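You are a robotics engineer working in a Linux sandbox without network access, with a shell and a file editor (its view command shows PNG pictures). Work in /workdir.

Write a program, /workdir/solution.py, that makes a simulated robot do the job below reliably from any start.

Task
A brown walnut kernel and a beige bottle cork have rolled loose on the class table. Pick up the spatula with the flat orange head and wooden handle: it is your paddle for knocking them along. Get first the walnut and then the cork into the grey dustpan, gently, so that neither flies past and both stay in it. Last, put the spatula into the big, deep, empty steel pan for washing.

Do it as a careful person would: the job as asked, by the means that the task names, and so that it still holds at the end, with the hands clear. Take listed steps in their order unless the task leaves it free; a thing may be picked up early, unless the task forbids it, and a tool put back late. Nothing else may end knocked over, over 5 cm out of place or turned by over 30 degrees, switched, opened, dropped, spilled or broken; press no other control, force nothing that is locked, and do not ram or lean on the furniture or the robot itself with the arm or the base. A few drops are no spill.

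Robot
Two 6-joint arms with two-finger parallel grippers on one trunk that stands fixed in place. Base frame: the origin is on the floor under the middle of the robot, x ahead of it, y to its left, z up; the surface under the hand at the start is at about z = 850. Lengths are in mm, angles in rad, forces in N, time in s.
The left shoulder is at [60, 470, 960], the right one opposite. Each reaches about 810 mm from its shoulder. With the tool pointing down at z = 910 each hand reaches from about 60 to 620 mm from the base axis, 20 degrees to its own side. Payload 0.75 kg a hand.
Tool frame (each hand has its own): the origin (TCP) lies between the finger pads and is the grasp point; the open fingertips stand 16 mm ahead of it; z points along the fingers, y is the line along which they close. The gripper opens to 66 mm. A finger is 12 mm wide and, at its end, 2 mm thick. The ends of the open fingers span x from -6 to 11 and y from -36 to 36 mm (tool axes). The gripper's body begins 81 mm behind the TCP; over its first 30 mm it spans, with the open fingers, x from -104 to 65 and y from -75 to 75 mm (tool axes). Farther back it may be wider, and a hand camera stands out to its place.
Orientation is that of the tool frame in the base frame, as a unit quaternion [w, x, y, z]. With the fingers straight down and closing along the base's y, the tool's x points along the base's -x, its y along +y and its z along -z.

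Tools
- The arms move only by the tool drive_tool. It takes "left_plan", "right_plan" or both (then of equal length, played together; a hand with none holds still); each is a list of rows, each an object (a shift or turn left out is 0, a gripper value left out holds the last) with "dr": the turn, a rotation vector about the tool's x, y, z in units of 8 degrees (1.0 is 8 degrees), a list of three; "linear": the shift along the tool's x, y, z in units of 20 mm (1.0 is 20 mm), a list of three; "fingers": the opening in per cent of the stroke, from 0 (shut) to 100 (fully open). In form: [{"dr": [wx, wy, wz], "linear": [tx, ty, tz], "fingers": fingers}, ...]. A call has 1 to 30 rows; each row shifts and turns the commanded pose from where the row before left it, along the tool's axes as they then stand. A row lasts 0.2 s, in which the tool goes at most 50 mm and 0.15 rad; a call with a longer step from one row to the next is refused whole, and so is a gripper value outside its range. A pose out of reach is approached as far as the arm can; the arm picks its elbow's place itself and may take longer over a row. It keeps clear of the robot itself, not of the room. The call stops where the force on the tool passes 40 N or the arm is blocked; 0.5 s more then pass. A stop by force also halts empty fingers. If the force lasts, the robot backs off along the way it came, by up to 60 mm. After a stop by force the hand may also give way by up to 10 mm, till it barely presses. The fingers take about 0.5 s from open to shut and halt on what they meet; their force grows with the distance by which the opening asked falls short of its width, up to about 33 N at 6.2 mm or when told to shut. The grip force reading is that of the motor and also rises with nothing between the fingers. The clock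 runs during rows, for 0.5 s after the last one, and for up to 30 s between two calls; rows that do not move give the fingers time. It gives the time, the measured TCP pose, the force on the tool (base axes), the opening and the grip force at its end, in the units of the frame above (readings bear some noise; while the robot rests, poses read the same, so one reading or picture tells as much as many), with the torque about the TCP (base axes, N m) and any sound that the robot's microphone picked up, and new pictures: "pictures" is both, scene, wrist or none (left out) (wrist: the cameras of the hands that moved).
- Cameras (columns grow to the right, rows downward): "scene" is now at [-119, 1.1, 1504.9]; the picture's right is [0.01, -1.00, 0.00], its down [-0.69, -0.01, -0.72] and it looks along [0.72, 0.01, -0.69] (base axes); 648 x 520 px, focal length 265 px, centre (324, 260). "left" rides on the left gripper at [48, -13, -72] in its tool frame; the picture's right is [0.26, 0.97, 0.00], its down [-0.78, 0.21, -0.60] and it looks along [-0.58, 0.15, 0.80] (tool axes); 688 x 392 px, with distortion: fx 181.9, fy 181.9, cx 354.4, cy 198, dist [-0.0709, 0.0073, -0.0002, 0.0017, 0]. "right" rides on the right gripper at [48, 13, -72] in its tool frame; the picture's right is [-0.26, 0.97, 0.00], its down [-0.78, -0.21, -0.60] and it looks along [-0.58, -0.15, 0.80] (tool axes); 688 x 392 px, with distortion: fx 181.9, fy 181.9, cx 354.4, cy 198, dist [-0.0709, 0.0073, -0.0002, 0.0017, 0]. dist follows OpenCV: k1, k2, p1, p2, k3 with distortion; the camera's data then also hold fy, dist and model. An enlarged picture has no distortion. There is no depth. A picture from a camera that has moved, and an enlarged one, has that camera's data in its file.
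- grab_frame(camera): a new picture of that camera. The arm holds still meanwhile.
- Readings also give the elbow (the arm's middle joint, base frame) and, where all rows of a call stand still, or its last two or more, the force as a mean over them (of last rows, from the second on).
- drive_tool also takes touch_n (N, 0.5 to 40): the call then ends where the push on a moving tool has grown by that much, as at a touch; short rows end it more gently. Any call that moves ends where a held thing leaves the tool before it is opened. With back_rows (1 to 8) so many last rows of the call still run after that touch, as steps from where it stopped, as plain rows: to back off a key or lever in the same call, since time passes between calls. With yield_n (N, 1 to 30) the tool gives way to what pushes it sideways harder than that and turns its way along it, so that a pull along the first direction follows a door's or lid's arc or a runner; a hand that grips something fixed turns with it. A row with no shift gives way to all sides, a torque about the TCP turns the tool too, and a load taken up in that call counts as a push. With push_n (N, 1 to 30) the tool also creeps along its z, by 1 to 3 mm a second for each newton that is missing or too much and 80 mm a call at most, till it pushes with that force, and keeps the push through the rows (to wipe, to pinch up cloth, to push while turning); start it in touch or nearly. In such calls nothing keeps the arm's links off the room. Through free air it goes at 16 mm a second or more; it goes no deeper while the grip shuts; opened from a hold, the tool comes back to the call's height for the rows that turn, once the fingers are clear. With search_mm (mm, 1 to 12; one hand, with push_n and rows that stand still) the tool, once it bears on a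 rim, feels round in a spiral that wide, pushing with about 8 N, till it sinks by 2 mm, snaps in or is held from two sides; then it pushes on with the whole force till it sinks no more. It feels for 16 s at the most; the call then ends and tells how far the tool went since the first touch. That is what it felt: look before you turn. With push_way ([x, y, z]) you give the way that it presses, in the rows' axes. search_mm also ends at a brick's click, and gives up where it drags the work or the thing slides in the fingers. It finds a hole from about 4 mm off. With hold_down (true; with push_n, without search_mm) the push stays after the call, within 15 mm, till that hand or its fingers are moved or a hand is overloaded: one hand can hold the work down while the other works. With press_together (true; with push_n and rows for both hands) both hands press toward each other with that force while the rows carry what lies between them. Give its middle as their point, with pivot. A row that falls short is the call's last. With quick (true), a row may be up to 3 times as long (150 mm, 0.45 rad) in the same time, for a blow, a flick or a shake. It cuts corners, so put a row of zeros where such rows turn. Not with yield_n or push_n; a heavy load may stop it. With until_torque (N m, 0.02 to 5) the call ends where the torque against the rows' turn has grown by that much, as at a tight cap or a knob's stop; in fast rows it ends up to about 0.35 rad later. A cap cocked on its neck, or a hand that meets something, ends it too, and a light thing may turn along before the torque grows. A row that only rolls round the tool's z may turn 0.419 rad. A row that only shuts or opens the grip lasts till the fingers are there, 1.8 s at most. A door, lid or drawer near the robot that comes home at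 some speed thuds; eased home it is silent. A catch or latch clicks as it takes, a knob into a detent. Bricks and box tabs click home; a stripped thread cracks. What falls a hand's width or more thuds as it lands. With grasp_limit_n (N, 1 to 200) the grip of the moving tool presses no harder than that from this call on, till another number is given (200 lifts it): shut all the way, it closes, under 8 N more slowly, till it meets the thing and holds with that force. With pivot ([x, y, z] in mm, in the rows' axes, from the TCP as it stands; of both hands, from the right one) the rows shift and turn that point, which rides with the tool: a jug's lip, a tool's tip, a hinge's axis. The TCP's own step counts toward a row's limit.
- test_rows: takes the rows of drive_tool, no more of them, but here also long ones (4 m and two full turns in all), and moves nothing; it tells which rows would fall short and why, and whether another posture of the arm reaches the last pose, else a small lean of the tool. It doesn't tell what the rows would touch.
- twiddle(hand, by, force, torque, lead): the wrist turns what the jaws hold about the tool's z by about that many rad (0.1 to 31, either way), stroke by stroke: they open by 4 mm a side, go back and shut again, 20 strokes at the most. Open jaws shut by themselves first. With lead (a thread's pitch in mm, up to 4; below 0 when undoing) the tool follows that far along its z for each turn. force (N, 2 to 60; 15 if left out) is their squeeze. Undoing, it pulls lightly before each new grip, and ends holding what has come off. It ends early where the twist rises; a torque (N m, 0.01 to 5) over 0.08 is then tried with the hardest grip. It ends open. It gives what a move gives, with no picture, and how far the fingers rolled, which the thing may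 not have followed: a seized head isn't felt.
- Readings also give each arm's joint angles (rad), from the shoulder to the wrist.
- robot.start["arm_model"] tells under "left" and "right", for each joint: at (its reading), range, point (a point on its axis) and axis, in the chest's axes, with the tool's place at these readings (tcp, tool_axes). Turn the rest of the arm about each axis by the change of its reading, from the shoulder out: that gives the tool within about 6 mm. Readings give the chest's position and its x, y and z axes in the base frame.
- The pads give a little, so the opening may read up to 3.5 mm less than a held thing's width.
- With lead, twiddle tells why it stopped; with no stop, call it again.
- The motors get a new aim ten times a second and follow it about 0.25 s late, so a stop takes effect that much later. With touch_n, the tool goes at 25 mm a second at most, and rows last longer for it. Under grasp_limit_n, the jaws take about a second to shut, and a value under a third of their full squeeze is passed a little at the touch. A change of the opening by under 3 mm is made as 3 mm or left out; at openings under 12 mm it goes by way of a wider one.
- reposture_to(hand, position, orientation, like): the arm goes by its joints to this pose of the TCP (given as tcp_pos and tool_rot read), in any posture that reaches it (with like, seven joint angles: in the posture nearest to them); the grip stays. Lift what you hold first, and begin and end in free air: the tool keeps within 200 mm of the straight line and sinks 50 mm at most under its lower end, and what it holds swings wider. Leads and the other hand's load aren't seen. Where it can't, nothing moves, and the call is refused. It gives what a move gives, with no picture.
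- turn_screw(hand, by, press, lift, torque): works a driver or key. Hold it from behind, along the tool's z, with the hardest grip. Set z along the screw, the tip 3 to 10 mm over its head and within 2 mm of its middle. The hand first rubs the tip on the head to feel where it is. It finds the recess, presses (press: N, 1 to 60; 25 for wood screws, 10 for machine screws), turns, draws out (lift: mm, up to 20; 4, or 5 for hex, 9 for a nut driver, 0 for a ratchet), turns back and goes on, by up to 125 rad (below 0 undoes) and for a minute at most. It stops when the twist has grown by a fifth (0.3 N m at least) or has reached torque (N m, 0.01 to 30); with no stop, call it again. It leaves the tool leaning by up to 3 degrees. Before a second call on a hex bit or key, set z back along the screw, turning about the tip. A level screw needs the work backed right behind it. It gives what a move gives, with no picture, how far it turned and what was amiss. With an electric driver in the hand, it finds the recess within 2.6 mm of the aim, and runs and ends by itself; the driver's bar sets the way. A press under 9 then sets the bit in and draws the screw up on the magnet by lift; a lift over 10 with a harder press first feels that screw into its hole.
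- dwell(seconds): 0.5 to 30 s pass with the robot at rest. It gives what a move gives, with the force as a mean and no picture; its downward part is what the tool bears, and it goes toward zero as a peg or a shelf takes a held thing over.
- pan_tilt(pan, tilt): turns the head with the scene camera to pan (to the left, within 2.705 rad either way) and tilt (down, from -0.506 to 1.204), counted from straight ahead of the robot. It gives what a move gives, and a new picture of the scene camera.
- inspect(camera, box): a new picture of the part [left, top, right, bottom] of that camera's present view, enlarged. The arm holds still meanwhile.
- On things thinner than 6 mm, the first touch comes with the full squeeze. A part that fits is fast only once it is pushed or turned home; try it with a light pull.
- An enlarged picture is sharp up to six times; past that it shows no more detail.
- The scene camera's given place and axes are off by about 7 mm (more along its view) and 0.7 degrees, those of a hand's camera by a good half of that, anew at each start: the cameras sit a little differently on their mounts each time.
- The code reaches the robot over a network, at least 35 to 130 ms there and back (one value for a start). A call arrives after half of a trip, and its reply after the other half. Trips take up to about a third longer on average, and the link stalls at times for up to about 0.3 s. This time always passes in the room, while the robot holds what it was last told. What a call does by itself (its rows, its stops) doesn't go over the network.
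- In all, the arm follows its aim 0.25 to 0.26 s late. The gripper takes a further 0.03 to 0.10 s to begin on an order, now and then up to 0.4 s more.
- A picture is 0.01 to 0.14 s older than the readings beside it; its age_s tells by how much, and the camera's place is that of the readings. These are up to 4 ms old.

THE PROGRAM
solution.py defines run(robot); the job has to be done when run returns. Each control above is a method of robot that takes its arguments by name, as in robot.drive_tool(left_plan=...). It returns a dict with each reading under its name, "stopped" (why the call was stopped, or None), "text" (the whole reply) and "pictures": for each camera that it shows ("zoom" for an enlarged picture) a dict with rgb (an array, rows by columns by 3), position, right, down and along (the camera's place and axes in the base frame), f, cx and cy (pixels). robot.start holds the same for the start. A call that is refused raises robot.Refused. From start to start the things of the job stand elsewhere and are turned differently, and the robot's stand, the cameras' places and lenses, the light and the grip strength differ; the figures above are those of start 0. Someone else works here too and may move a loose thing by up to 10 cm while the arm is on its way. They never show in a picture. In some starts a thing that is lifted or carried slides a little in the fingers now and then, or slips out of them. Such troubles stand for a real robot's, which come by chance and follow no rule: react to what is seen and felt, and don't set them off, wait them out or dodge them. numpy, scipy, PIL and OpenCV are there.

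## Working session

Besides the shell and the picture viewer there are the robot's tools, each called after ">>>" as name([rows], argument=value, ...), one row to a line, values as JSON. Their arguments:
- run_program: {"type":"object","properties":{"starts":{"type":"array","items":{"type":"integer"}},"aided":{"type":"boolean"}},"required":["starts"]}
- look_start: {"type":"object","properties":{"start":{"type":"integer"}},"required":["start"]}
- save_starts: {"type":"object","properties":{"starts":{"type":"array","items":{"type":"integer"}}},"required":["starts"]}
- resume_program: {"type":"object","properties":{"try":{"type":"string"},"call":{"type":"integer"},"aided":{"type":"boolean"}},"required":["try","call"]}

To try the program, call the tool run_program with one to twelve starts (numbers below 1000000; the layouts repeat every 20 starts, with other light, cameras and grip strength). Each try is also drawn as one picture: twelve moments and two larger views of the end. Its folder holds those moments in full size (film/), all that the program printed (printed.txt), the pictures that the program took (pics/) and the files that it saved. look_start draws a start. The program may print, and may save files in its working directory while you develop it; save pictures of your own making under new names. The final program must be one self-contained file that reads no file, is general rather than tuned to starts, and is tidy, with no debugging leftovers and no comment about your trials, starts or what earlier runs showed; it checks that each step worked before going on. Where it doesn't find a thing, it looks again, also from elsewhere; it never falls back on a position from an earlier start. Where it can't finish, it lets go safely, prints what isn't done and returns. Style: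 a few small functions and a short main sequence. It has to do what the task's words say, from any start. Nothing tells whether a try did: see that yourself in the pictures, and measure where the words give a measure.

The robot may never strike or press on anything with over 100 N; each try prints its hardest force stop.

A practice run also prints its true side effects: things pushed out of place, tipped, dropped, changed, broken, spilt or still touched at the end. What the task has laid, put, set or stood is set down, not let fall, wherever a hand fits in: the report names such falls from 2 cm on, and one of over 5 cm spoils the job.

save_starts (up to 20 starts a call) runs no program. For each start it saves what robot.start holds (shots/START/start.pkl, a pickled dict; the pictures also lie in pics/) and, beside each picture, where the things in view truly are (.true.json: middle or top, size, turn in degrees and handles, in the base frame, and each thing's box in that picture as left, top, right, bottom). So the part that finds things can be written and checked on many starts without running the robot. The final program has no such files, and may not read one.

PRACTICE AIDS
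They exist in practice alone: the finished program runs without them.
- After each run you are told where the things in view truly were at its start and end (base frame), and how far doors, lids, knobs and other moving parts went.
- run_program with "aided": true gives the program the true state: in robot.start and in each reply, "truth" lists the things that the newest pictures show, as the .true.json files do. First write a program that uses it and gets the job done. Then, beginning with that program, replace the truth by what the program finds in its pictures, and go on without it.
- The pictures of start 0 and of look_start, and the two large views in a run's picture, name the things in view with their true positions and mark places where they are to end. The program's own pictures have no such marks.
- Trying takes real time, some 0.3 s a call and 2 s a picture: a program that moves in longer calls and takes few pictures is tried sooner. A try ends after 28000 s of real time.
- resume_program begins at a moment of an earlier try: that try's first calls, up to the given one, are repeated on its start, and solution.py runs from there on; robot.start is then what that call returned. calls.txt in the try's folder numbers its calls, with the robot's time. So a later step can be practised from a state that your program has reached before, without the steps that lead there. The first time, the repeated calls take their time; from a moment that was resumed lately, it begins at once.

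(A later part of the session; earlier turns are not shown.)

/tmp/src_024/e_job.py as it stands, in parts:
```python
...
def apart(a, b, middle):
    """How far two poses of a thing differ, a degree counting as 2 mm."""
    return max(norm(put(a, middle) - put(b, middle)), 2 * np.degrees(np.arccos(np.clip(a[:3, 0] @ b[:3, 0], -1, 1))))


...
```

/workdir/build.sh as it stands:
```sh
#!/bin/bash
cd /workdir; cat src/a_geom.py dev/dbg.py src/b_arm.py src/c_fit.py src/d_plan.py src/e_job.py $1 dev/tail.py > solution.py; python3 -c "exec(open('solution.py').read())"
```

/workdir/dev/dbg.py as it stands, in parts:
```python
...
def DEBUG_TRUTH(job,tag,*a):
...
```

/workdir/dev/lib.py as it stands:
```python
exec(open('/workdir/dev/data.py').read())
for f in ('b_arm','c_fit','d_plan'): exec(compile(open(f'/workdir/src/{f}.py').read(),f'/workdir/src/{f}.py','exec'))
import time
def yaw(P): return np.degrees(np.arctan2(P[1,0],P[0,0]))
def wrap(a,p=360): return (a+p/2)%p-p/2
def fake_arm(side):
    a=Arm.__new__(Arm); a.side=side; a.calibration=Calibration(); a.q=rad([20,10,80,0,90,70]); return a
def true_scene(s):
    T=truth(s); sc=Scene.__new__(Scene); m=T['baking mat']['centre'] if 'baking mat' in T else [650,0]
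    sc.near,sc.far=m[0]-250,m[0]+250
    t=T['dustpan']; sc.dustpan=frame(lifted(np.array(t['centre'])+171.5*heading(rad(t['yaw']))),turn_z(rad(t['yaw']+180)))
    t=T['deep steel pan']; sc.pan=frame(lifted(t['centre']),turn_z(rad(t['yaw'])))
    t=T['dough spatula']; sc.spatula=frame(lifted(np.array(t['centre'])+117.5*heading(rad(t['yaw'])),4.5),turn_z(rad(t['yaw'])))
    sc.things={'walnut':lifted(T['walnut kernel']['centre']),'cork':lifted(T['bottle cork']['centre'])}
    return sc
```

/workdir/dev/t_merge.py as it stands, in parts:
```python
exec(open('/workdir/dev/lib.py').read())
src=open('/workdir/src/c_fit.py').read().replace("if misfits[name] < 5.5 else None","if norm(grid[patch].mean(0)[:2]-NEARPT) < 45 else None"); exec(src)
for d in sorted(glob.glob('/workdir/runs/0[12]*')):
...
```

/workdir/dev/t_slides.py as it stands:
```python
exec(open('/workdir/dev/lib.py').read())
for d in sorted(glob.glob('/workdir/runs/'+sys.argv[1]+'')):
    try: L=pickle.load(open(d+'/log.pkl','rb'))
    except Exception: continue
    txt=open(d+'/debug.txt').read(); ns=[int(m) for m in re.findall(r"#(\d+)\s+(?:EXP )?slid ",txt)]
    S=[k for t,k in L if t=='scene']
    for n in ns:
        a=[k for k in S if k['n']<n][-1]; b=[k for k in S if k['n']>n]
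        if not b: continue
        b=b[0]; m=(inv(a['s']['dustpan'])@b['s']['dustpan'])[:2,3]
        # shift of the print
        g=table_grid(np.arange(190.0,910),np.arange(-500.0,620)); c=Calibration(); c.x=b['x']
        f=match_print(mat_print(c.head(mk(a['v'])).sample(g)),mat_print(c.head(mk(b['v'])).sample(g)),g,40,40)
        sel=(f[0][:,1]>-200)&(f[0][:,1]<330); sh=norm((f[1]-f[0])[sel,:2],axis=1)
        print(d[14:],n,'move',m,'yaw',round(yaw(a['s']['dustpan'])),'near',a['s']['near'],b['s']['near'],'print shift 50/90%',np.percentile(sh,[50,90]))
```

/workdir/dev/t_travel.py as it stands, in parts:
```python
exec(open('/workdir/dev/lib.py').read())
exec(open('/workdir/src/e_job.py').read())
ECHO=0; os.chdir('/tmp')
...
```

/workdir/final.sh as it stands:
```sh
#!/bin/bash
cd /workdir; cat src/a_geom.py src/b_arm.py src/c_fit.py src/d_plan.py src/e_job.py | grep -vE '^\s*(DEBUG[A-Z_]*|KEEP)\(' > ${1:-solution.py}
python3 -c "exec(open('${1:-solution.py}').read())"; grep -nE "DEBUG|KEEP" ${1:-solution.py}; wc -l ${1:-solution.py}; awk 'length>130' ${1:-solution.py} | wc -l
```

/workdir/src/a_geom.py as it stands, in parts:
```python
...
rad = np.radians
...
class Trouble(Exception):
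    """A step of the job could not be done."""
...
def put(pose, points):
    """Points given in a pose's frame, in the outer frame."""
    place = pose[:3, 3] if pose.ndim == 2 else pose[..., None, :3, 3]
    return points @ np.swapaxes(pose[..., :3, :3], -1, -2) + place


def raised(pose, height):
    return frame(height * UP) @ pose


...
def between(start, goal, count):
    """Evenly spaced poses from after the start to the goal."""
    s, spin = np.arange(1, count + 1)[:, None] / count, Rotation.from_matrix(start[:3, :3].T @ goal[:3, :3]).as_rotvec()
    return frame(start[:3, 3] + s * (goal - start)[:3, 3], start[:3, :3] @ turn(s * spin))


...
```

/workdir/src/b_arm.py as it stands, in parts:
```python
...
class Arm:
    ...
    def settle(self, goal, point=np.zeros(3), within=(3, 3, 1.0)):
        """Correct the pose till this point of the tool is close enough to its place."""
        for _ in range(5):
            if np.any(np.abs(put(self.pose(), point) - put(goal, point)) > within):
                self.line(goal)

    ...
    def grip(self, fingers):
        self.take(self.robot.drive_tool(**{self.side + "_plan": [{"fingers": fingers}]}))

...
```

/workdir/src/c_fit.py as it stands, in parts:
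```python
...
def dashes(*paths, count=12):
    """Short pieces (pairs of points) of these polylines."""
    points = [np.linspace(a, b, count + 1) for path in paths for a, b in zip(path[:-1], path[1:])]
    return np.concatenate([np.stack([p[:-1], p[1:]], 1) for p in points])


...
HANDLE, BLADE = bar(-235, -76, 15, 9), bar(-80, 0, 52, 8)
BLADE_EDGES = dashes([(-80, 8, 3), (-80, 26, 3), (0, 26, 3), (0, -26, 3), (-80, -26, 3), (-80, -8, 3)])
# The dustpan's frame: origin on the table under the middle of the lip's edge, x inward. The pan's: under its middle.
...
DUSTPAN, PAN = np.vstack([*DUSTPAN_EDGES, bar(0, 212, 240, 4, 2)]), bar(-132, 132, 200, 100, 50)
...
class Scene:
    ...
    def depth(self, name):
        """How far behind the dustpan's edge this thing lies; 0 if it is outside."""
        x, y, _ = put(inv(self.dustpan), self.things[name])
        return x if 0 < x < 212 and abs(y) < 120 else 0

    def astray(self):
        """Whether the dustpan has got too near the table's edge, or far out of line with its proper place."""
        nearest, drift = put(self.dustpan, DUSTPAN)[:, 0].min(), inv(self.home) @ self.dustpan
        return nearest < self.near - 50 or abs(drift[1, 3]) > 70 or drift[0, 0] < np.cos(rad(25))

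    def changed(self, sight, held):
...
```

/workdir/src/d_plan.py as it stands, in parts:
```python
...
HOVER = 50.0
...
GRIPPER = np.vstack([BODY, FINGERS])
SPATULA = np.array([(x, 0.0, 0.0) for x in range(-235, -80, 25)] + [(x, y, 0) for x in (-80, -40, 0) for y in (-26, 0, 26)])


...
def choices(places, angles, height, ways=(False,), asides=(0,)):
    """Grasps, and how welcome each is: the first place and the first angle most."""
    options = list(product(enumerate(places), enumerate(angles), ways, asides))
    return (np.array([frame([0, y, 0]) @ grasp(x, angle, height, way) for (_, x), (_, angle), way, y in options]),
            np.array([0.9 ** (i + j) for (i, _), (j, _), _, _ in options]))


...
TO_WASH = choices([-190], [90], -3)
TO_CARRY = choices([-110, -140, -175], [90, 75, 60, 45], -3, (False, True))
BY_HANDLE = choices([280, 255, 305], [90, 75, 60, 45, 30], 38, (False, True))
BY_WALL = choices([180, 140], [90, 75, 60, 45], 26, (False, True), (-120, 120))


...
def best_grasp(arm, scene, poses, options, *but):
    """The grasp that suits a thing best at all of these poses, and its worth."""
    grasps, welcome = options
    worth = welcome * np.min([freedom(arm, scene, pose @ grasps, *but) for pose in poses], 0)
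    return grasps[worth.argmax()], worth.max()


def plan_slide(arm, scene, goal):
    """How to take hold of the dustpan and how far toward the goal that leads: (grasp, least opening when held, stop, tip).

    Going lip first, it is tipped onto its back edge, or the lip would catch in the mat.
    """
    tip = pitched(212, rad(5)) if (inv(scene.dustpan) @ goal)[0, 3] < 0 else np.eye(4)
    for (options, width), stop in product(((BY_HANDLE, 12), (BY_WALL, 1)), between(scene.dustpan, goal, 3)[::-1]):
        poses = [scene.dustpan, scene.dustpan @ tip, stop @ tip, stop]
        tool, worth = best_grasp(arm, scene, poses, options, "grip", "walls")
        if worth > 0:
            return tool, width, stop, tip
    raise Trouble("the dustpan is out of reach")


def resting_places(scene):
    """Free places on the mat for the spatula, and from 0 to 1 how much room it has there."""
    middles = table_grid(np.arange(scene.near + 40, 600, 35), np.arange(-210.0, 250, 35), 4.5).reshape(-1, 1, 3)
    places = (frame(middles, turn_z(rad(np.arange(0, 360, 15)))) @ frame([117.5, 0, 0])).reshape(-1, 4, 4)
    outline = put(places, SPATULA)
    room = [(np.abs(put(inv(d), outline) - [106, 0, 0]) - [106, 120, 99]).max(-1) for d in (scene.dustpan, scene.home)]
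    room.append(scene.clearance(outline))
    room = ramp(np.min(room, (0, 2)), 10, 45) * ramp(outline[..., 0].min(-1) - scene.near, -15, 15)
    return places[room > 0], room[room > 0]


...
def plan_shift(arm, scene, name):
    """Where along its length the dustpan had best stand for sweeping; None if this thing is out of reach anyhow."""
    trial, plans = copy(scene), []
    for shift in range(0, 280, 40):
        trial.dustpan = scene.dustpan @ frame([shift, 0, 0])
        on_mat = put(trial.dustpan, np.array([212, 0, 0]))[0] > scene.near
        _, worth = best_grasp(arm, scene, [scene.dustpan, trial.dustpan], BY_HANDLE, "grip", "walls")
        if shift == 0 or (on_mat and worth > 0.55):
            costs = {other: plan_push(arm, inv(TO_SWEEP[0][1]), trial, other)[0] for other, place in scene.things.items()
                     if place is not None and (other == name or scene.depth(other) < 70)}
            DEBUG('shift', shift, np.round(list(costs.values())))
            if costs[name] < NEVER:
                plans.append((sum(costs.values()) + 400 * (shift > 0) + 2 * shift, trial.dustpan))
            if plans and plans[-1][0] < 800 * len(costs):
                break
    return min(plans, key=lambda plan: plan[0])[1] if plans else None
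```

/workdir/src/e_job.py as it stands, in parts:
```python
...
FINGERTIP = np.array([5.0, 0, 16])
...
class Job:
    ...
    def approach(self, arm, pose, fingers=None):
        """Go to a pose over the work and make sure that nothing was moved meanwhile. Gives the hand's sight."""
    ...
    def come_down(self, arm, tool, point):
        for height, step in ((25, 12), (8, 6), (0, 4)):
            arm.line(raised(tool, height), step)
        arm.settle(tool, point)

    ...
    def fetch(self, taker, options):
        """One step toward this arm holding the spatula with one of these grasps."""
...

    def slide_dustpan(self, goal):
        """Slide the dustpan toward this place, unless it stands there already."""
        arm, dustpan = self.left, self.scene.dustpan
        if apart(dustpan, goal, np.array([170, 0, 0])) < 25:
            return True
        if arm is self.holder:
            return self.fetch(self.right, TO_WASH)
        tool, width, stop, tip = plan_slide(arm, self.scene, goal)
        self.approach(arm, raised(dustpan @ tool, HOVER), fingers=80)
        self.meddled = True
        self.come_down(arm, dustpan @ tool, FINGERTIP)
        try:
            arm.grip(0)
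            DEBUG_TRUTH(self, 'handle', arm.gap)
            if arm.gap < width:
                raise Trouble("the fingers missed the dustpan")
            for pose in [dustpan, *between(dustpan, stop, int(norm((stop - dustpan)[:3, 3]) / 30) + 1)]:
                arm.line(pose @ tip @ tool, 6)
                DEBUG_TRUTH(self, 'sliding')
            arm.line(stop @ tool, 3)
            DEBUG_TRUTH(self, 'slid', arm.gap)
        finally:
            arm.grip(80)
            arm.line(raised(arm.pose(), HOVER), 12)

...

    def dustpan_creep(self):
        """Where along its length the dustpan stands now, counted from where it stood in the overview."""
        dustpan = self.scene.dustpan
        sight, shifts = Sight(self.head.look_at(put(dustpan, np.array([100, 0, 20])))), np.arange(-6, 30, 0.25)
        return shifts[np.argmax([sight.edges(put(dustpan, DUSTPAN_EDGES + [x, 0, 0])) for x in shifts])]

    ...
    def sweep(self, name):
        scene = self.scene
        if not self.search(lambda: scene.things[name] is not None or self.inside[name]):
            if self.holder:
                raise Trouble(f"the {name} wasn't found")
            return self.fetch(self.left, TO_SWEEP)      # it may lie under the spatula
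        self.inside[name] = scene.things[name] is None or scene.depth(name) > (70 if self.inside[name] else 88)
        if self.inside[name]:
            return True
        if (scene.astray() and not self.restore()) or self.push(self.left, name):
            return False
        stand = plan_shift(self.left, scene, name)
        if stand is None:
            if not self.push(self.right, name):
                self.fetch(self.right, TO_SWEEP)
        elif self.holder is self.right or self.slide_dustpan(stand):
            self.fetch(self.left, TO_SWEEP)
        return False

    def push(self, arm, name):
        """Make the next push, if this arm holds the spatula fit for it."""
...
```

>>> run_program(starts=[325,327,175,333], aided=true)

```text
start 325: the program ran to its end; ended at 148 s after 94 calls; force stops 0; side effects: none; picture: runs/027_start325/film.png
truly, at the start (base frame, mm): dough spatula middle [406.0, -46.0, 856.0], turned 0.0 degrees; walnut kernel middle [417.0, 34.0, 855.0], turned 156.0 degrees; dustpan middle [607.0, 274.0, 883.0], turned -1.0 degrees; bottle cork middle [529.0, 40.0, 865.0], turned 131.0 degrees; deep steel pan middle [648.0, -330.0, 901.0], turned -167.0 degrees; baking mat middle [600.0, 53.0, 851.0], its own corners [[350.0, 398.0, 851.0], [350.0, -292.0, 851.0], [850.0, -292.0, 851.0], [850.0, 398.0, 851.0]], 100% lying open
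truly, at the end (base frame, mm): dough spatula middle [407.0, -45.0, 856.0], turned 0.0 degrees; walnut kernel middle [418.0, 34.0, 855.0], turned 160.0 degrees; dustpan middle [605.0, 269.0, 883.0], turned -1.0 degrees; bottle cork middle [529.0, 40.0, 865.0], turned 131.0 degrees; deep steel pan middle [648.0, -330.0, 901.0], turned -167.0 degrees; lidded tub lid middle [620.0, -700.0, 916.0], turned -180.0 degrees; lidded tub middle [620.0, -700.0, 884.0], turned -180.0 degrees; baking mat middle [605.0, -655.0, 851.0], its own corners [[355.0, -315.0, 851.0], [355.0, -995.0, 851.0], [855.0, -995.0, 851.0], [854.0, -315.0, 851.0]], 100% lying open; lidded tub lid middle [630.0, 780.0, 916.0], turned -177.0 degrees; lidded tub middle [630.0, 780.0, 884.0], turned -177.0 degrees; baking mat middle [615.0, 813.0, 851.0], its own corners [[368.0, 1170.0, 851.0], [362.0, 460.0, 851.0], [862.0, 456.0, 851.0], [868.0, 1166.0, 851.0]], 100% lying open

start 327: the program ran to its end; ended at 154 s after 100 calls; force stops 0; side effects: none; picture: runs/027_start327/film.png
truly, at the start (base frame, mm): dough spatula middle [329.0, -95.0, 856.0], turned -53.0 degrees; walnut kernel middle [453.0, 108.0, 856.0], turned 132.0 degrees; dustpan middle [453.0, 289.0, 883.0], turned 172.0 degrees; bottle cork middle [606.0, 75.0, 865.0], turned 85.0 degrees; deep steel pan middle [588.0, -302.0, 901.0], turned 124.0 degrees; baking mat middle [550.0, 53.0, 851.0], its own corners [[300.0, 398.0, 851.0], [300.0, -292.0, 851.0], [800.0, -292.0, 851.0], [800.0, 398.0, 851.0]], 100% lying open
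truly, at the end (base frame, mm): dough spatula middle [329.0, -95.0, 856.0], turned -53.0 degrees; dustpan middle [451.0, 285.0, 883.0], turned 172.0 degrees; bottle cork middle [606.0, 75.0, 865.0], turned 85.0 degrees; deep steel pan middle [588.0, -302.0, 901.0], turned 124.0 degrees; lidded tub lid middle [570.0, -700.0, 916.0], turned -180.0 degrees; lidded tub middle [570.0, -700.0, 884.0], turned -180.0 degrees; baking mat middle [554.0, -655.0, 851.0], its own corners [[304.0, -317.0, 851.0], [305.0, -995.0, 851.0], [805.0, -995.0, 851.0], [803.0, -315.0, 851.0]], 100% lying open; lidded tub lid middle [580.0, 780.0, 916.0], turned -177.0 degrees; lidded tub middle [580.0, 780.0, 884.0], turned -177.0 degrees; baking mat middle [565.0, 813.0, 851.0], its own corners [[319.0, 1170.0, 851.0], [312.0, 460.0, 851.0], [812.0, 456.0, 851.0], [819.0, 1165.0, 851.0]], 100% lying open

start 175: the program ran to its end; ended at 156 s after 105 calls; force stops 0; side effects: none; picture: runs/027_start175/film.png
truly, at the start (base frame, mm): dough spatula middle [483.0, -144.0, 856.0], turned -157.0 degrees; walnut kernel middle [447.0, 25.0, 855.0], turned 140.0 degrees; dustpan middle [574.0, 252.0, 883.0], turned 174.0 degrees; bottle cork middle [578.0, 17.0, 865.0], turned -60.0 degrees; deep steel pan middle [647.0, -416.0, 901.0], turned 83.0 degrees; baking mat middle [600.0, 3.0, 851.0], its own corners [[350.0, 348.0, 851.0], [350.0, -342.0, 851.0], [850.0, -342.0, 851.0], [850.0, 348.0, 851.0]], 100% lying open
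truly, at the end (base frame, mm): dough spatula middle [484.0, -143.0, 856.0], turned -158.0 degrees; walnut kernel middle [450.0, 21.0, 855.0], turned 145.0 degrees; dustpan middle [590.0, 238.0, 883.0], turned 173.0 degrees; bottle cork middle [578.0, 17.0, 865.0], turned -60.0 degrees; deep steel pan middle [647.0, -416.0, 901.0], turned 83.0 degrees; lidded tub lid middle [620.0, -750.0, 916.0], turned -180.0 degrees; lidded tub lid middle [630.0, 730.0, 916.0], turned -177.0 degrees; baking mat middle [605.0, -705.0, 851.0], its own corners [[355.0, -365.0, 851.0], [355.0, -1045.0, 851.0], [855.0, -1045.0, 851.0], [855.0, -365.0, 851.0]], 100% lying open; lidded tub middle [620.0, -750.0, 884.0], turned -180.0 degrees; lidded tub middle [630.0, 730.0, 884.0], turned -177.0 degrees; baking mat middle [615.0, 763.0, 851.0], its own corners [[369.0, 1120.0, 851.0], [362.0, 410.0, 851.0], [862.0, 405.0, 851.0], [869.0, 1115.0, 851.0]], 100% lying open

start 333: the program ran to its end; ended at 203 s after 109 calls; force stops 0; side effects: none; picture: runs/027_start333/film.png
truly, at the start (base frame, mm): dough spatula middle [300.0, -92.0, 856.0], turned 161.0 degrees; walnut kernel middle [352.0, 33.0, 855.0], turned -2.0 degrees; dustpan middle [492.0, 225.0, 883.0], turned 8.0 degrees; bottle cork middle [399.0, 22.0, 865.0], turned 64.0 degrees; deep steel pan middle [432.0, -359.0, 901.0], turned 147.0 degrees; baking mat middle [500.0, 3.0, 851.0], its own corners [[250.0, 348.0, 851.0], [250.0, -342.0, 851.0], [750.0, -342.0, 851.0], [750.0, 348.0, 851.0]], 100% lying open
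truly, at the end (base frame, mm): dough spatula middle [300.0, -92.0, 856.0], turned 161.0 degrees; walnut kernel middle [352.0, 33.0, 855.0], turned -2.0 degrees; dustpan middle [491.0, 220.0, 883.0], turned 8.0 degrees; bottle cork middle [399.0, 22.0, 865.0], turned 64.0 degrees; deep steel pan middle [432.0, -359.0, 901.0], turned 147.0 degrees; lidded tub lid middle [520.0, -750.0, 916.0], turned -180.0 degrees; lidded tub lid middle [530.0, 730.0, 916.0], turned -177.0 degrees; baking mat middle [505.0, -705.0, 851.0], its own corners [[255.0, -365.0, 851.0], [255.0, -1045.0, 851.0], [755.0, -1045.0, 851.0], [755.0, -365.0, 851.0]], 100% lying open; lidded tub middle [520.0, -750.0, 884.0], turned -180.0 degrees; lidded tub middle [530.0, 730.0, 884.0], turned -177.0 degrees; baking mat middle [515.0, 763.0, 851.0], its own corners [[268.0, 1120.0, 851.0], [262.0, 410.0, 851.0], [762.0, 406.0, 851.0], [768.0, 1116.0, 851.0]], 100% lying open; baking spit middle [805.0, 658.0, 882.0], turned -90.0 degrees
```

```bash
cd /workdir && for d in runs/027_start*; do echo $d; grep "EXP\|SOUND" $d/debug.txt | cut -c16-140; done; python3 dev/t_slides.py '027*' | cut -c1-150
```

```text
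runs/027_start175
XP 160 16 0.81 [160. 120.  22.] [ 5.   0.  -8.7]
XP grip gap 2.4 F 33.2 z 0.0 tilt 0 foot 0.0 top 0.0 hz 0.0 xy [573.0, 245.0] tcpz 17.3
XP up gap 2.7 F 33.2 z 10.0 tilt 2 foot 2.0 top 17.0 hz 8.0 xy [571.0, 246.0] tcpz 31.51
XP moved gap 2.4 F 32.9 z 0.0 tilt 0 foot 0.0 top 0.0 hz 0.0 xy [670.0, 234.0] tcpz 36.22
XP slid  gap 2.4 F 33.2 z 0.0 tilt 0 foot 0.0 top 0.0 hz 1.0 xy [678.0, 233.0] tcpz 35.56
XP free gap 32.4 F 0.0 z 0.0 tilt 0 foot 0.0 top 0.0 hz 0.0 xy [678.0, 232.0] tcpz 81.26
XP 135 16 0.9 [135.  120.   21.2] [ 2.6  0.  -9.7]
XP grip gap 2.4 F 33.1 z 0.0 tilt 0 foot 0.0 top 0.0 hz 1.0 xy [678.0, 227.0] tcpz 12.9
XP up gap 2.7 F 33.6 z 24.0 tilt 2 foot 20.0 top 28.0 hz 25.0 xy [673.0, 228.0] tcpz 40.02
XP moved gap 2.4 F 33.0 z 1.0 tilt 1 foot -1.0 top 4.0 hz 0.0 xy [566.0, 247.0] tcpz 15.58
XP slid  gap 2.4 F 33.3 z 0.0 tilt 0 foot 0.0 top 0.0 hz 0.0 xy [577.0, 244.0] tcpz 13.19
XP free gap 32.4 F 0.0 z 0.0 tilt 0 foot 0.0 top 0.0 hz 0.0 xy [577.0, 244.0] tcpz 70.06
XP 135 10 0.9 [135.  120.   15.2] [ 2.6  0.  -9.7]
XP grip gap 2.4 F 32.8 z 0.0 tilt 0 foot 0.0 top 0.0 hz 0.0 xy [570.0, 241.0] tcpz 14.33
XP up gap 2.7 F 32.8 z 5.0 tilt 2 foot -3.0 top 12.0 hz 2.0 xy [566.0, 242.0] tcpz 22.89
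XP moved gap 2.7 F 32.9 z 16.0 tilt 2 foot 10.0 top 21.0 hz 15.0 xy [653.0, 215.0] tcpz 34.46
XP slid  gap 2.7 F 32.6 z 0.0 tilt 0 foot 0.0 top 0.0 hz 0.0 xy [659.0, 213.0] tcpz 13.6
XP free gap 32.7 F 0.1 z 0.0 tilt 0 foot 0.0 top 0.0 hz 0.0 xy [660.0, 213.0] tcpz 65.96
XP 110 10 1.0 [110. 120.  14.] [  0.   0. -10.]
XP grip gap 2.4 F 32.8 z 0.0 tilt 0 foot 0.0 top 0.0 hz 0.0 xy [660.0, 206.0] tcpz 9.53
XP up gap 2.7 F 33.2 z 13.0 tilt 2 foot 7.0 top 19.0 hz 12.0 xy [655.0, 206.0] tcpz 27.33
XP moved gap 2.4 F 32.4 z 0.0 tilt 0 foot 0.0 top 0.0 hz 0.0 xy [569.0, 243.0] tcpz 9.79
XP slid  gap 2.7 F 33.5 z 0.0 tilt 0 foot 0.0 top 0.0 hz 0.0 xy [590.0, 238.0] tcpz 9.67
EXP free gap 32.4 F 0.0 z 0.0 tilt 0 foot 0.0 top 0.0 hz 0.0 xy [590.0, 238.0] tcpz 64.41
runs/027_start325
XP 160 16 0.9 [ 160.  -120.    21.2] [-2.6  0.  -9.7]
XP grip gap 2.6 F 23.2 z 0.0 tilt 0 foot 0.0 top 0.0 hz 0.0 xy [608.0, 269.0] tcpz 17.32
XP up gap 2.6 F 22.8 z 6.0 tilt 2 foot 0.0 top 13.0 hz 9.0 xy [605.0, 270.0] tcpz 25.68
XP moved gap 3.2 F 22.7 z 11.0 tilt 4 foot 0.0 top 21.0 hz 11.0 xy [497.0, 275.0] tcpz 36.93
XP slid  gap 2.6 F 23.0 z 1.0 tilt 0 foot 1.0 top 1.0 hz 1.0 xy [498.0, 273.0] tcpz 18.12
XP free gap 32.8 F 0.0 z 0.0 tilt 0 foot 0.0 top 0.0 hz 0.0 xy [498.0, 273.0] tcpz 69.42
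XP 135 16 0.9 [ 135.  -120.    21.2] [-2.6  0.  -9.7]
XP grip gap 2.6 F 23.2 z 0.0 tilt 0 foot 0.0 top 0.0 hz 0.0 xy [498.0, 271.0] tcpz 17.38
XP up gap 2.9 F 23.1 z 9.0 tilt 4 foot 0.0 top 18.0 hz 10.0 xy [497.0, 271.0] tcpz 33.7
XP TROUBLE the left arm was stopped None
XP free gap 33.1 F 0.0 z 0.0 tilt 0 foot 0.0 top 0.0 hz 0.0 xy [560.0, 240.0] tcpz 79.23
XP 135 10 0.9 [ 135.  -120.    15.2] [-2.6  0.  -9.7]
XP grip gap 2.6 F 23.1 z 0.0 tilt 0 foot 0.0 top 0.0 hz 1.0 xy [560.0, 237.0] tcpz 9.4
XP up gap 2.9 F 23.6 z 9.0 tilt 3 foot 0.0 top 18.0 hz 11.0 xy [557.0, 236.0] tcpz 24.36
XP moved gap 3.2 F 23.2 z 11.0 tilt 5 foot 0.0 top 23.0 hz 11.0 xy [508.0, 291.0] tcpz 31.64
XP slid  gap 2.6 F 23.1 z 1.0 tilt 0 foot 0.0 top 1.0 hz 1.0 xy [507.0, 293.0] tcpz 11.03
XP free gap 32.8 F 0.0 z 0.0 tilt 0 foot 0.0 top 0.0 hz 0.0 xy [507.0, 293.0] tcpz 67.19
XP 110 10 0.81 [ 110. -120.   16.] [-5.   0.  -8.7]
XP grip gap 2.6 F 23.3 z 0.0 tilt 0 foot 0.0 top 0.0 hz 0.0 xy [507.0, 291.0] tcpz 12.66
XP up gap 3.2 F 23.1 z 12.0 tilt 4 foot 3.0 top 21.0 hz 12.0 xy [508.0, 289.0] tcpz 33.15
XP moved gap 3.2 F 23.5 z 8.0 tilt 4 foot 0.0 top 16.0 hz 8.0 xy [605.0, 267.0] tcpz 28.61
XP slid  gap 2.6 F 23.1 z 0.0 tilt 0 foot 0.0 top 0.0 hz 0.0 xy [605.0, 269.0] tcpz 12.75
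XP free gap 32.8 F 0.1 z 0.0 tilt 0 foot 0.0 top 0.0 hz 0.0 xy [605.0, 269.0] tcpz 59.77
runs/027_start327
XP 160 16 1.0 [160. 120.  20.] [  0.   0. -10.]
XP grip gap 2.4 F 32.9 z 0.0 tilt 0 foot 0.0 top 0.0 hz 1.0 xy [453.0, 285.0] tcpz 16.47
XP up gap 2.4 F 32.9 z 14.0 tilt 2 foot 9.0 top 19.0 hz 14.0 xy [453.0, 287.0] tcpz 34.64
XP moved gap 2.4 F 33.1 z 12.0 tilt 2 foot 6.0 top 18.0 hz 11.0 xy [561.0, 271.0] tcpz 32.98
XP slid  gap 2.4 F 32.5 z 0.0 tilt 0 foot 0.0 top 0.0 hz 0.0 xy [562.0, 270.0] tcpz 16.2
XP free gap 32.5 F 0.0 z 0.0 tilt 0 foot 0.0 top 0.0 hz 0.0 xy [562.0, 270.0] tcpz 62.3
XP 135 16 1.0 [ 135. -120.   20.] [  0.   0. -10.]
XP grip gap 2.4 F 33.0 z 0.0 tilt 0 foot 0.0 top 0.0 hz 1.0 xy [562.0, 268.0] tcpz 16.48
XP up gap 2.4 F 32.7 z 7.0 tilt 2 foot 1.0 top 14.0 hz 5.0 xy [558.0, 270.0] tcpz 27.37
XP moved gap 2.4 F 32.6 z 16.0 tilt 2 foot 10.0 top 22.0 hz 14.0 xy [453.0, 287.0] tcpz 36.72
XP slid  gap 2.4 F 33.0 z 1.0 tilt 0 foot 0.0 top 1.0 hz 0.0 xy [451.0, 286.0] tcpz 17.45
XP free gap 32.5 F 0.1 z 0.0 tilt 0 foot 0.0 top 0.0 hz 0.0 xy [451.0, 286.0] tcpz 69.84
XP 135 10 1.0 [135. 120.  14.] [  0.   0. -10.]
XP grip gap 2.4 F 32.4 z 0.0 tilt 0 foot 0.0 top 0.0 hz 0.0 xy [450.0, 281.0] tcpz 8.91
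XP up gap 2.4 F 33.2 z 20.0 tilt 2 foot 15.0 top 25.0 hz 19.0 xy [448.0, 282.0] tcpz 33.06
XP moved gap 2.4 F 33.6 z 13.0 tilt 2 foot 6.0 top 20.0 hz 11.0 xy [545.0, 254.0] tcpz 26.76
XP slid  gap 2.4 F 33.1 z 0.0 tilt 0 foot 0.0 top 0.0 hz 1.0 xy [548.0, 252.0] tcpz 9.32
XP free gap 32.5 F 0.2 z 0.0 tilt 0 foot 0.0 top 0.0 hz 0.0 xy [548.0, 252.0] tcpz 59.21
XP 110 10 1.0 [110. 120.  14.] [  0.   0. -10.]
XP grip gap 2.4 F 32.7 z 0.0 tilt 0 foot 0.0 top 0.0 hz 0.0 xy [548.0, 249.0] tcpz 8.83
XP up gap 2.4 F 33.0 z 13.0 tilt 2 foot 7.0 top 19.0 hz 12.0 xy [546.0, 250.0] tcpz 26.86
XP moved gap 2.4 F 32.6 z 22.0 tilt 2 foot 17.0 top 28.0 hz 23.0 xy [453.0, 283.0] tcpz 36.03
XP slid  gap 2.4 F 33.2 z 0.0 tilt 0 foot 0.0 top 0.0 hz 0.0 xy [451.0, 284.0] tcpz 8.83
XP free gap 32.5 F 0.1 z 0.0 tilt 0 foot 0.0 top 0.0 hz 0.0 xy [451.0, 285.0] tcpz 62.83
runs/027_start333
XP 160 16 1.0 [ 160. -120.   20.] [  0.   0. -10.]
XP grip gap 2.4 F 33.1 z 0.0 tilt 0 foot 1.0 top 0.0 hz 1.0 xy [494.0, 222.0] tcpz 15.01
XP up gap 2.6 F 33.0 z 16.0 tilt 2 foot 11.0 top 21.0 hz 17.0 xy [491.0, 222.0] tcpz 34.1
XP moved gap 2.6 F 33.4 z 21.0 tilt 2 foot 17.0 top 26.0 hz 22.0 xy [385.0, 205.0] tcpz 39.03
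XP slid  gap 2.4 F 33.2 z 0.0 tilt 0 foot 1.0 top 0.0 hz 1.0 xy [384.0, 205.0] tcpz 14.98
XP free gap 32.4 F 0.1 z 0.0 tilt 0 foot 0.0 top 0.0 hz 0.0 xy [383.0, 205.0] tcpz 68.57
XP 135 16 1.0 [ 135. -120.   20.] [  0.   0. -10.]
XP grip gap 2.4 F 33.1 z 0.0 tilt 0 foot 0.0 top 0.0 hz 1.0 xy [385.0, 203.0] tcpz 14.91
XP up gap 2.6 F 32.3 z 20.0 tilt 2 foot 16.0 top 24.0 hz 21.0 xy [387.0, 201.0] tcpz 38.1
XP moved gap 2.6 F 32.9 z 16.0 tilt 2 foot 11.0 top 22.0 hz 17.0 xy [491.0, 222.0] tcpz 36.14
XP slid  gap 2.4 F 32.7 z 0.0 tilt 0 foot 0.0 top 0.0 hz 0.0 xy [492.0, 223.0] tcpz 15.88
XP free gap 32.4 F 0.1 z 0.0 tilt 0 foot 0.0 top 0.0 hz 0.0 xy [492.0, 223.0] tcpz 64.75
XP 135 10 1.0 [ 135. -120.   14.] [  0.   0. -10.]
XP grip gap 2.4 F 33.4 z 0.0 tilt 0 foot 0.0 top 0.0 hz 1.0 xy [493.0, 220.0] tcpz 8.87
XP up gap 2.6 F 33.2 z 13.0 tilt 3 foot 6.0 top 20.0 hz 15.0 xy [491.0, 220.0] tcpz 26.36
XP moved gap 2.6 F 33.0 z 20.0 tilt 2 foot 16.0 top 24.0 hz 20.0 xy [392.0, 224.0] tcpz 31.66
XP slid  gap 2.4 F 33.2 z 0.0 tilt 0 foot 0.0 top 0.0 hz 0.0 xy [392.0, 225.0] tcpz 8.37
XP free gap 32.4 F 0.0 z 0.0 tilt 0 foot 0.0 top 0.0 hz 0.0 xy [392.0, 225.0] tcpz 63.94
XP 110 10 1.0 [ 110. -120.   14.] [ -0.   0. -10.]
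XP grip gap 2.4 F 32.9 z 0.0 tilt 0 foot 0.0 top 1.0 hz 0.0 xy [392.0, 222.0] tcpz 8.73
XP up gap 2.6 F 33.2 z 17.0 tilt 2 foot 13.0 top 22.0 hz 17.0 xy [393.0, 222.0] tcpz 29.47
EXP moved gap 2.6 F 33.1 z 12.0 tilt 2 foot 6.0 top 17.0 hz 12.0 xy [491.0, 219.0] tcpz 25.79
EXP slid  gap 2.4 F 33.1 z 0.0 tilt 0 foot 0.0 top 0.0 hz 0.0 xy [491.0, 220.0] tcpz 9.86
EXP free gap 32.4 F 0.1 z 0.0 tilt 0 foot 0.0 top 0.0 hz 0.0 xy [491.0, 220.0] tcpz 57.52
027_start175 30 move [106.8  -4.9] yaw -6 near 348.0 350.0 print shift 50/90% [1.5 3. ]
027_start175 55 move [-99.6   1.7] yaw -6 near 350.0 352.0 print shift 50/90% [0.5 1.9]
027_start175 79 move [ 87.3 -46.1] yaw -6 near 352.0 352.0 print shift 50/90% [0.1 1.1]
027_start175 99 move [-67.   52.8] yaw 2 near 352.0 352.0 print shift 50/90% [1.1 3. ]
027_start325 30 move [108.    1.3] yaw 178 near 348.0 348.0 print shift 50/90% [0.2 8.5]
027_start325 68 move [ 68.8 -95.4] yaw 168 near 348.0 350.0 print shift 50/90% [0.1 0.5]
027_start325 88 move [-92.4  60.7] yaw -174 near 350.0 350.0 print shift 50/90% [0.  0.6]
027_start327 33 move [109.4  -2.7] yaw -8 near 298.0 296.0 print shift 50/90% [0.  1.2]
027_start327 53 move [-110.6   -1. ] yaw -8 near 296.0 298.0 print shift 50/90% [0.  0.5]
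027_start327 74 move [102.5 -42.7] yaw -8 near 298.0 298.0 print shift 50/90% [0.1 1.3]
027_start327 94 move [-95.5  54.7] yaw 0 near 298.0 300.0 print shift 50/90% [0.  0.3]
027_start333 36 move [109.6   3.8] yaw -172 near 252.0 254.0 print shift 50/90% [0.1 0.5]
027_start333 59 move [-109.4   -4.2] yaw -172 near 254.0 254.0 print shift 50/90% [0.  0.4]
027_start333 81 move [ 99.2 -39.8] yaw -172 near 254.0 254.0 print shift 50/90% [0.  0.2]
027_start333 103 move [-91.7  55.9] yaw -164 near 254.0 254.0 print shift 50/90% [0.  0.7]
```

```bash
cd /workdir && grep -A24 "STOP" runs/027_start325/debug.txt | grep -i "stop\|left_contact\|gap\|heard\|left_tcp" | cut -c1-200; grep -h "left the tool" -B22 runs/024_start325/debug.txt | head -3 | cut -c1-120; grep -c "left the tool" runs/0*_start175/debug.txt
```

```text
 229   88 #47 STOP clock: 87.5
left_tcp_pos: [645.5, 390.8, 904.3]
left_contact_force: [-12.2, 2.1, -2.5]
left_finger_gap: 0.0
right_finger_gap: 66.1
stopped in row 12 (left hand): the held thing left the tool; the commanded pose is now the measured one
 231   88 #48 EXP TROUBLE the left arm was stopped None
 240   91 #51 EXP free gap 33.1 F 0.0 z 0.0 tilt 0 foot 0.0 top 0.0 hz 0.0 xy [560.0, 240.0] tcpz 79.23
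1246  433 #226 travel left [-14.  16.  50.   0. 114.  76.] 0.48
1260  436 #227 STOP clock: 436.0
left_tcp_pos: [483.1, 163.3, 1092.9]
runs/013_start175/debug.txt:0
runs/014_start175/debug.txt:0
runs/021_start175/debug.txt:0
runs/025_start175/debug.txt:0
runs/027_start175/debug.txt:0
```

```bash
cd /workdir && cp -r src /tmp/src_027 && python3 - <<'E'
import re
def sub(f,a,b,n=1):
    s=open(f).read(); assert s.count(a)>=1,(f,a); open(f,'w').write(s.replace(a,b) if n==0 else s.replace(a,b,n))
d='src/d_plan.py'; e='src/e_job.py'; c='src/c_fit.py'
sub(d,'''BY_HANDLE = choices([280, 255, 305], [90, 75, 60, 45, 30], 38, (False, True))
BY_WALL = choices([180, 140], [90, 75, 60, 45], 26, (False, True), (-120, 120))
''','''BY_WALL = choices([140, 165, 115], [90, 75, 60, 45], 12, (False, True), (-120, 120))
''')
s=open(d).read(); i=s.index('def plan_slide'); j=s.index('def resting_places')
s=s[:i]+'''def plan_carry(arm, scene, goal):
    """How to take hold of the dustpan and how far toward the goal that leads: (grasp, stop, worth)."""
    for stop in between(scene.dustpan, goal, 3)[::-1]:
        tool, worth = best_grasp(arm, scene, [scene.dustpan, stop], BY_WALL, "walls")
        if worth > 0 and scene.room_for(stop):
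            return tool, stop
    raise Trouble("the dustpan can't be brought to its place")


'''+s[j:]
s=s.replace('(grasp, stop, worth)','(grasp, stop)')
open(d,'w').write(s)
sub(d,'''        on_mat = put(trial.dustpan, np.array([212, 0, 0]))[0] > scene.near
        _, worth = best_grasp(arm, scene, [scene.dustpan, trial.dustpan], BY_HANDLE, "grip", "walls")
        if shift == 0 or (on_mat and worth > 0.55):
''','''        back, end = put(trial.dustpan, np.outer([212, 343], [1, 0, 0]))[:, 0]
        _, worth = best_grasp(arm, scene, [scene.dustpan, trial.dustpan], BY_WALL, "walls")
        if shift == 0 or (worth > 0.55 and back > scene.near and end < scene.far + 20 and scene.room_for(trial.dustpan)):
''')
sub(c,'''    def astray(self):
        """Whether the dustpan has got too near the table's edge, or far out of line with its proper place."""
        nearest, drift = put(self.dustpan, DUSTPAN)[:, 0].min(), inv(self.home) @ self.dustpan
        return nearest < self.near - 50 or abs(drift[1, 3]) > 70 or drift[0, 0] < np.cos(rad(25))
''','''    def room_for(self, dustpan):
        """Whether the dustpan would stand clear of the loose things at this pose."""
        loose = [place for name, place in self.things.items() if place is not None and not self.depth(name)]
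        loose += [] if self.spatula is None else list(put(self.spatula, SPATULA))
        return not any(abs(x - 106) < 122 and abs(y) < 130 for x, y, _ in put(inv(dustpan), np.reshape(loose, (-1, 3))))

    def astray(self):
        """Whether the dustpan has got too near the table's edge, or far out of line with its proper place."""
        nearest, drift = put(self.dustpan, DUSTPAN)[:, 0].min(), inv(self.home) @ self.dustpan
        return nearest < self.near - 50 or abs(drift[1, 3]) > 70 or drift[0, 0] < np.cos(rad(25))
''')
line='SPATULA = np.array([(x, 0.0, 0.0) for x in range(-235, -80, 25)] + [(x, y, 0) for x in (-80, -40, 0) for y in (-26, 0, 26)])\n'
sub(d,line,'')
sub(c,'''BLADE_EDGES = dashes(''',line+'BLADE_EDGES = dashes(')
s=open(e).read(); i=s.index('    def slide_dustpan'); j=s.index('    def dustpan_creep')
s=s[:i]+'''    def move_dustpan(self, goal):
        """Carry the dustpan toward this place, unless it stands there. It is lifted by a wall, or it would drag the mat."""
        arm, dustpan = self.left, self.scene.dustpan
        if apart(dustpan, goal, np.array([170, 0, 0])) < 30:
            return True
        if arm is self.holder:
            return self.fetch(self.right, TO_WASH)
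        tool, stop = plan_carry(arm, self.scene, goal)
        self.approach(arm, raised(dustpan @ tool, HOVER), fingers=50)
        self.meddled = True
        self.come_down(arm, dustpan @ tool, FINGERTIP)
        try:
            arm.grip(0)
            DEBUG_TRUTH(self, 'wall', arm.gap)
            if arm.gap < 1:
                raise Trouble("the fingers missed the dustpan")
            arm.line(raised(dustpan @ tool, 28), 5)
            arm.settle(raised(dustpan @ tool, 28), FINGERTIP, (9, 9, 4))
            for pose in between(dustpan, stop, int(norm((stop - dustpan)[:3, 3]) / 40) + 1):
                DEBUG_TRUTH(self, 'sliding')
                arm.line(raised(pose @ tool, 28), 8)
            DEBUG_TRUTH(self, 'sliding')
            arm.line(raised(stop @ tool, 8), 5)
            arm.line(stop @ tool, 3)
            DEBUG_TRUTH(self, 'slid', arm.gap)
        finally:
            arm.grip(50)
            arm.line(raised(arm.pose(), HOVER), 12)

    def restore(self):
        return self.move_dustpan(self.scene.home)

'''+s[j:]
s=s.replace('self.slide_dustpan(stand)','self.move_dustpan(stand)')
s=s.replace('if (scene.astray() and not self.restore()) or self.push(self.left, name):','if (scene.astray() and scene.room_for(scene.home) and not self.restore()) or self.push(self.left, name):')
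open(e,'w').write(s)
E
grep -n "grip\"\|BY_HANDLE\|slide_\|pitched" src/*.py | cut -c1-140
cat > dev/t_shift.py <<'E'
exec(open('/workdir/dev/lib.py').read())
DEBUG=lambda *a:None
arm=fake_arm('left')
for s in range(20):
    sc=true_scene(s); sc.home=sc.dustpan; t=time.time(); st=plan_shift(arm,sc,'walnut')
    print(s,None if st is None else (inv(sc.dustpan)@st)[0,3].round(),round(time.time()-t),end=' | ',flush=True)
E
python3 dev/t_shift.py
```

```text
src/a_geom.py:72:def pitched(x, angle):
src/c_fit.py:186:        return pose @ frame([x[0], x[1], 0], turn_z(x[2])) @ pitched(0 if x[3] > 0 else -235, x[3])
src/c_fit.py:356:        boxes["grip"] = [(d, (212, 0, 0), (330, 0, 52), 13)]
0 0.0 7 | 1 0.0 4 | 2 0.0 7 | 3 0.0 4 | 4 0.0 3 | 5 200.0 19 | 6 0.0 9 | 7 160.0 17 | 8 80.0 10 | 9 0.0 4 | 10 0.0 3 | 11 0.0 4 | 12 0.0 4 | 13 200.0 21 | 14 0.0 7 | 15 120.0 14 | 16 0.0 7 | 17 120.0 16 | 18 120.0 15 | 19 0.0 11 | 
```

```bash
cd /workdir && ./build.sh
```

```text
(no output)
```

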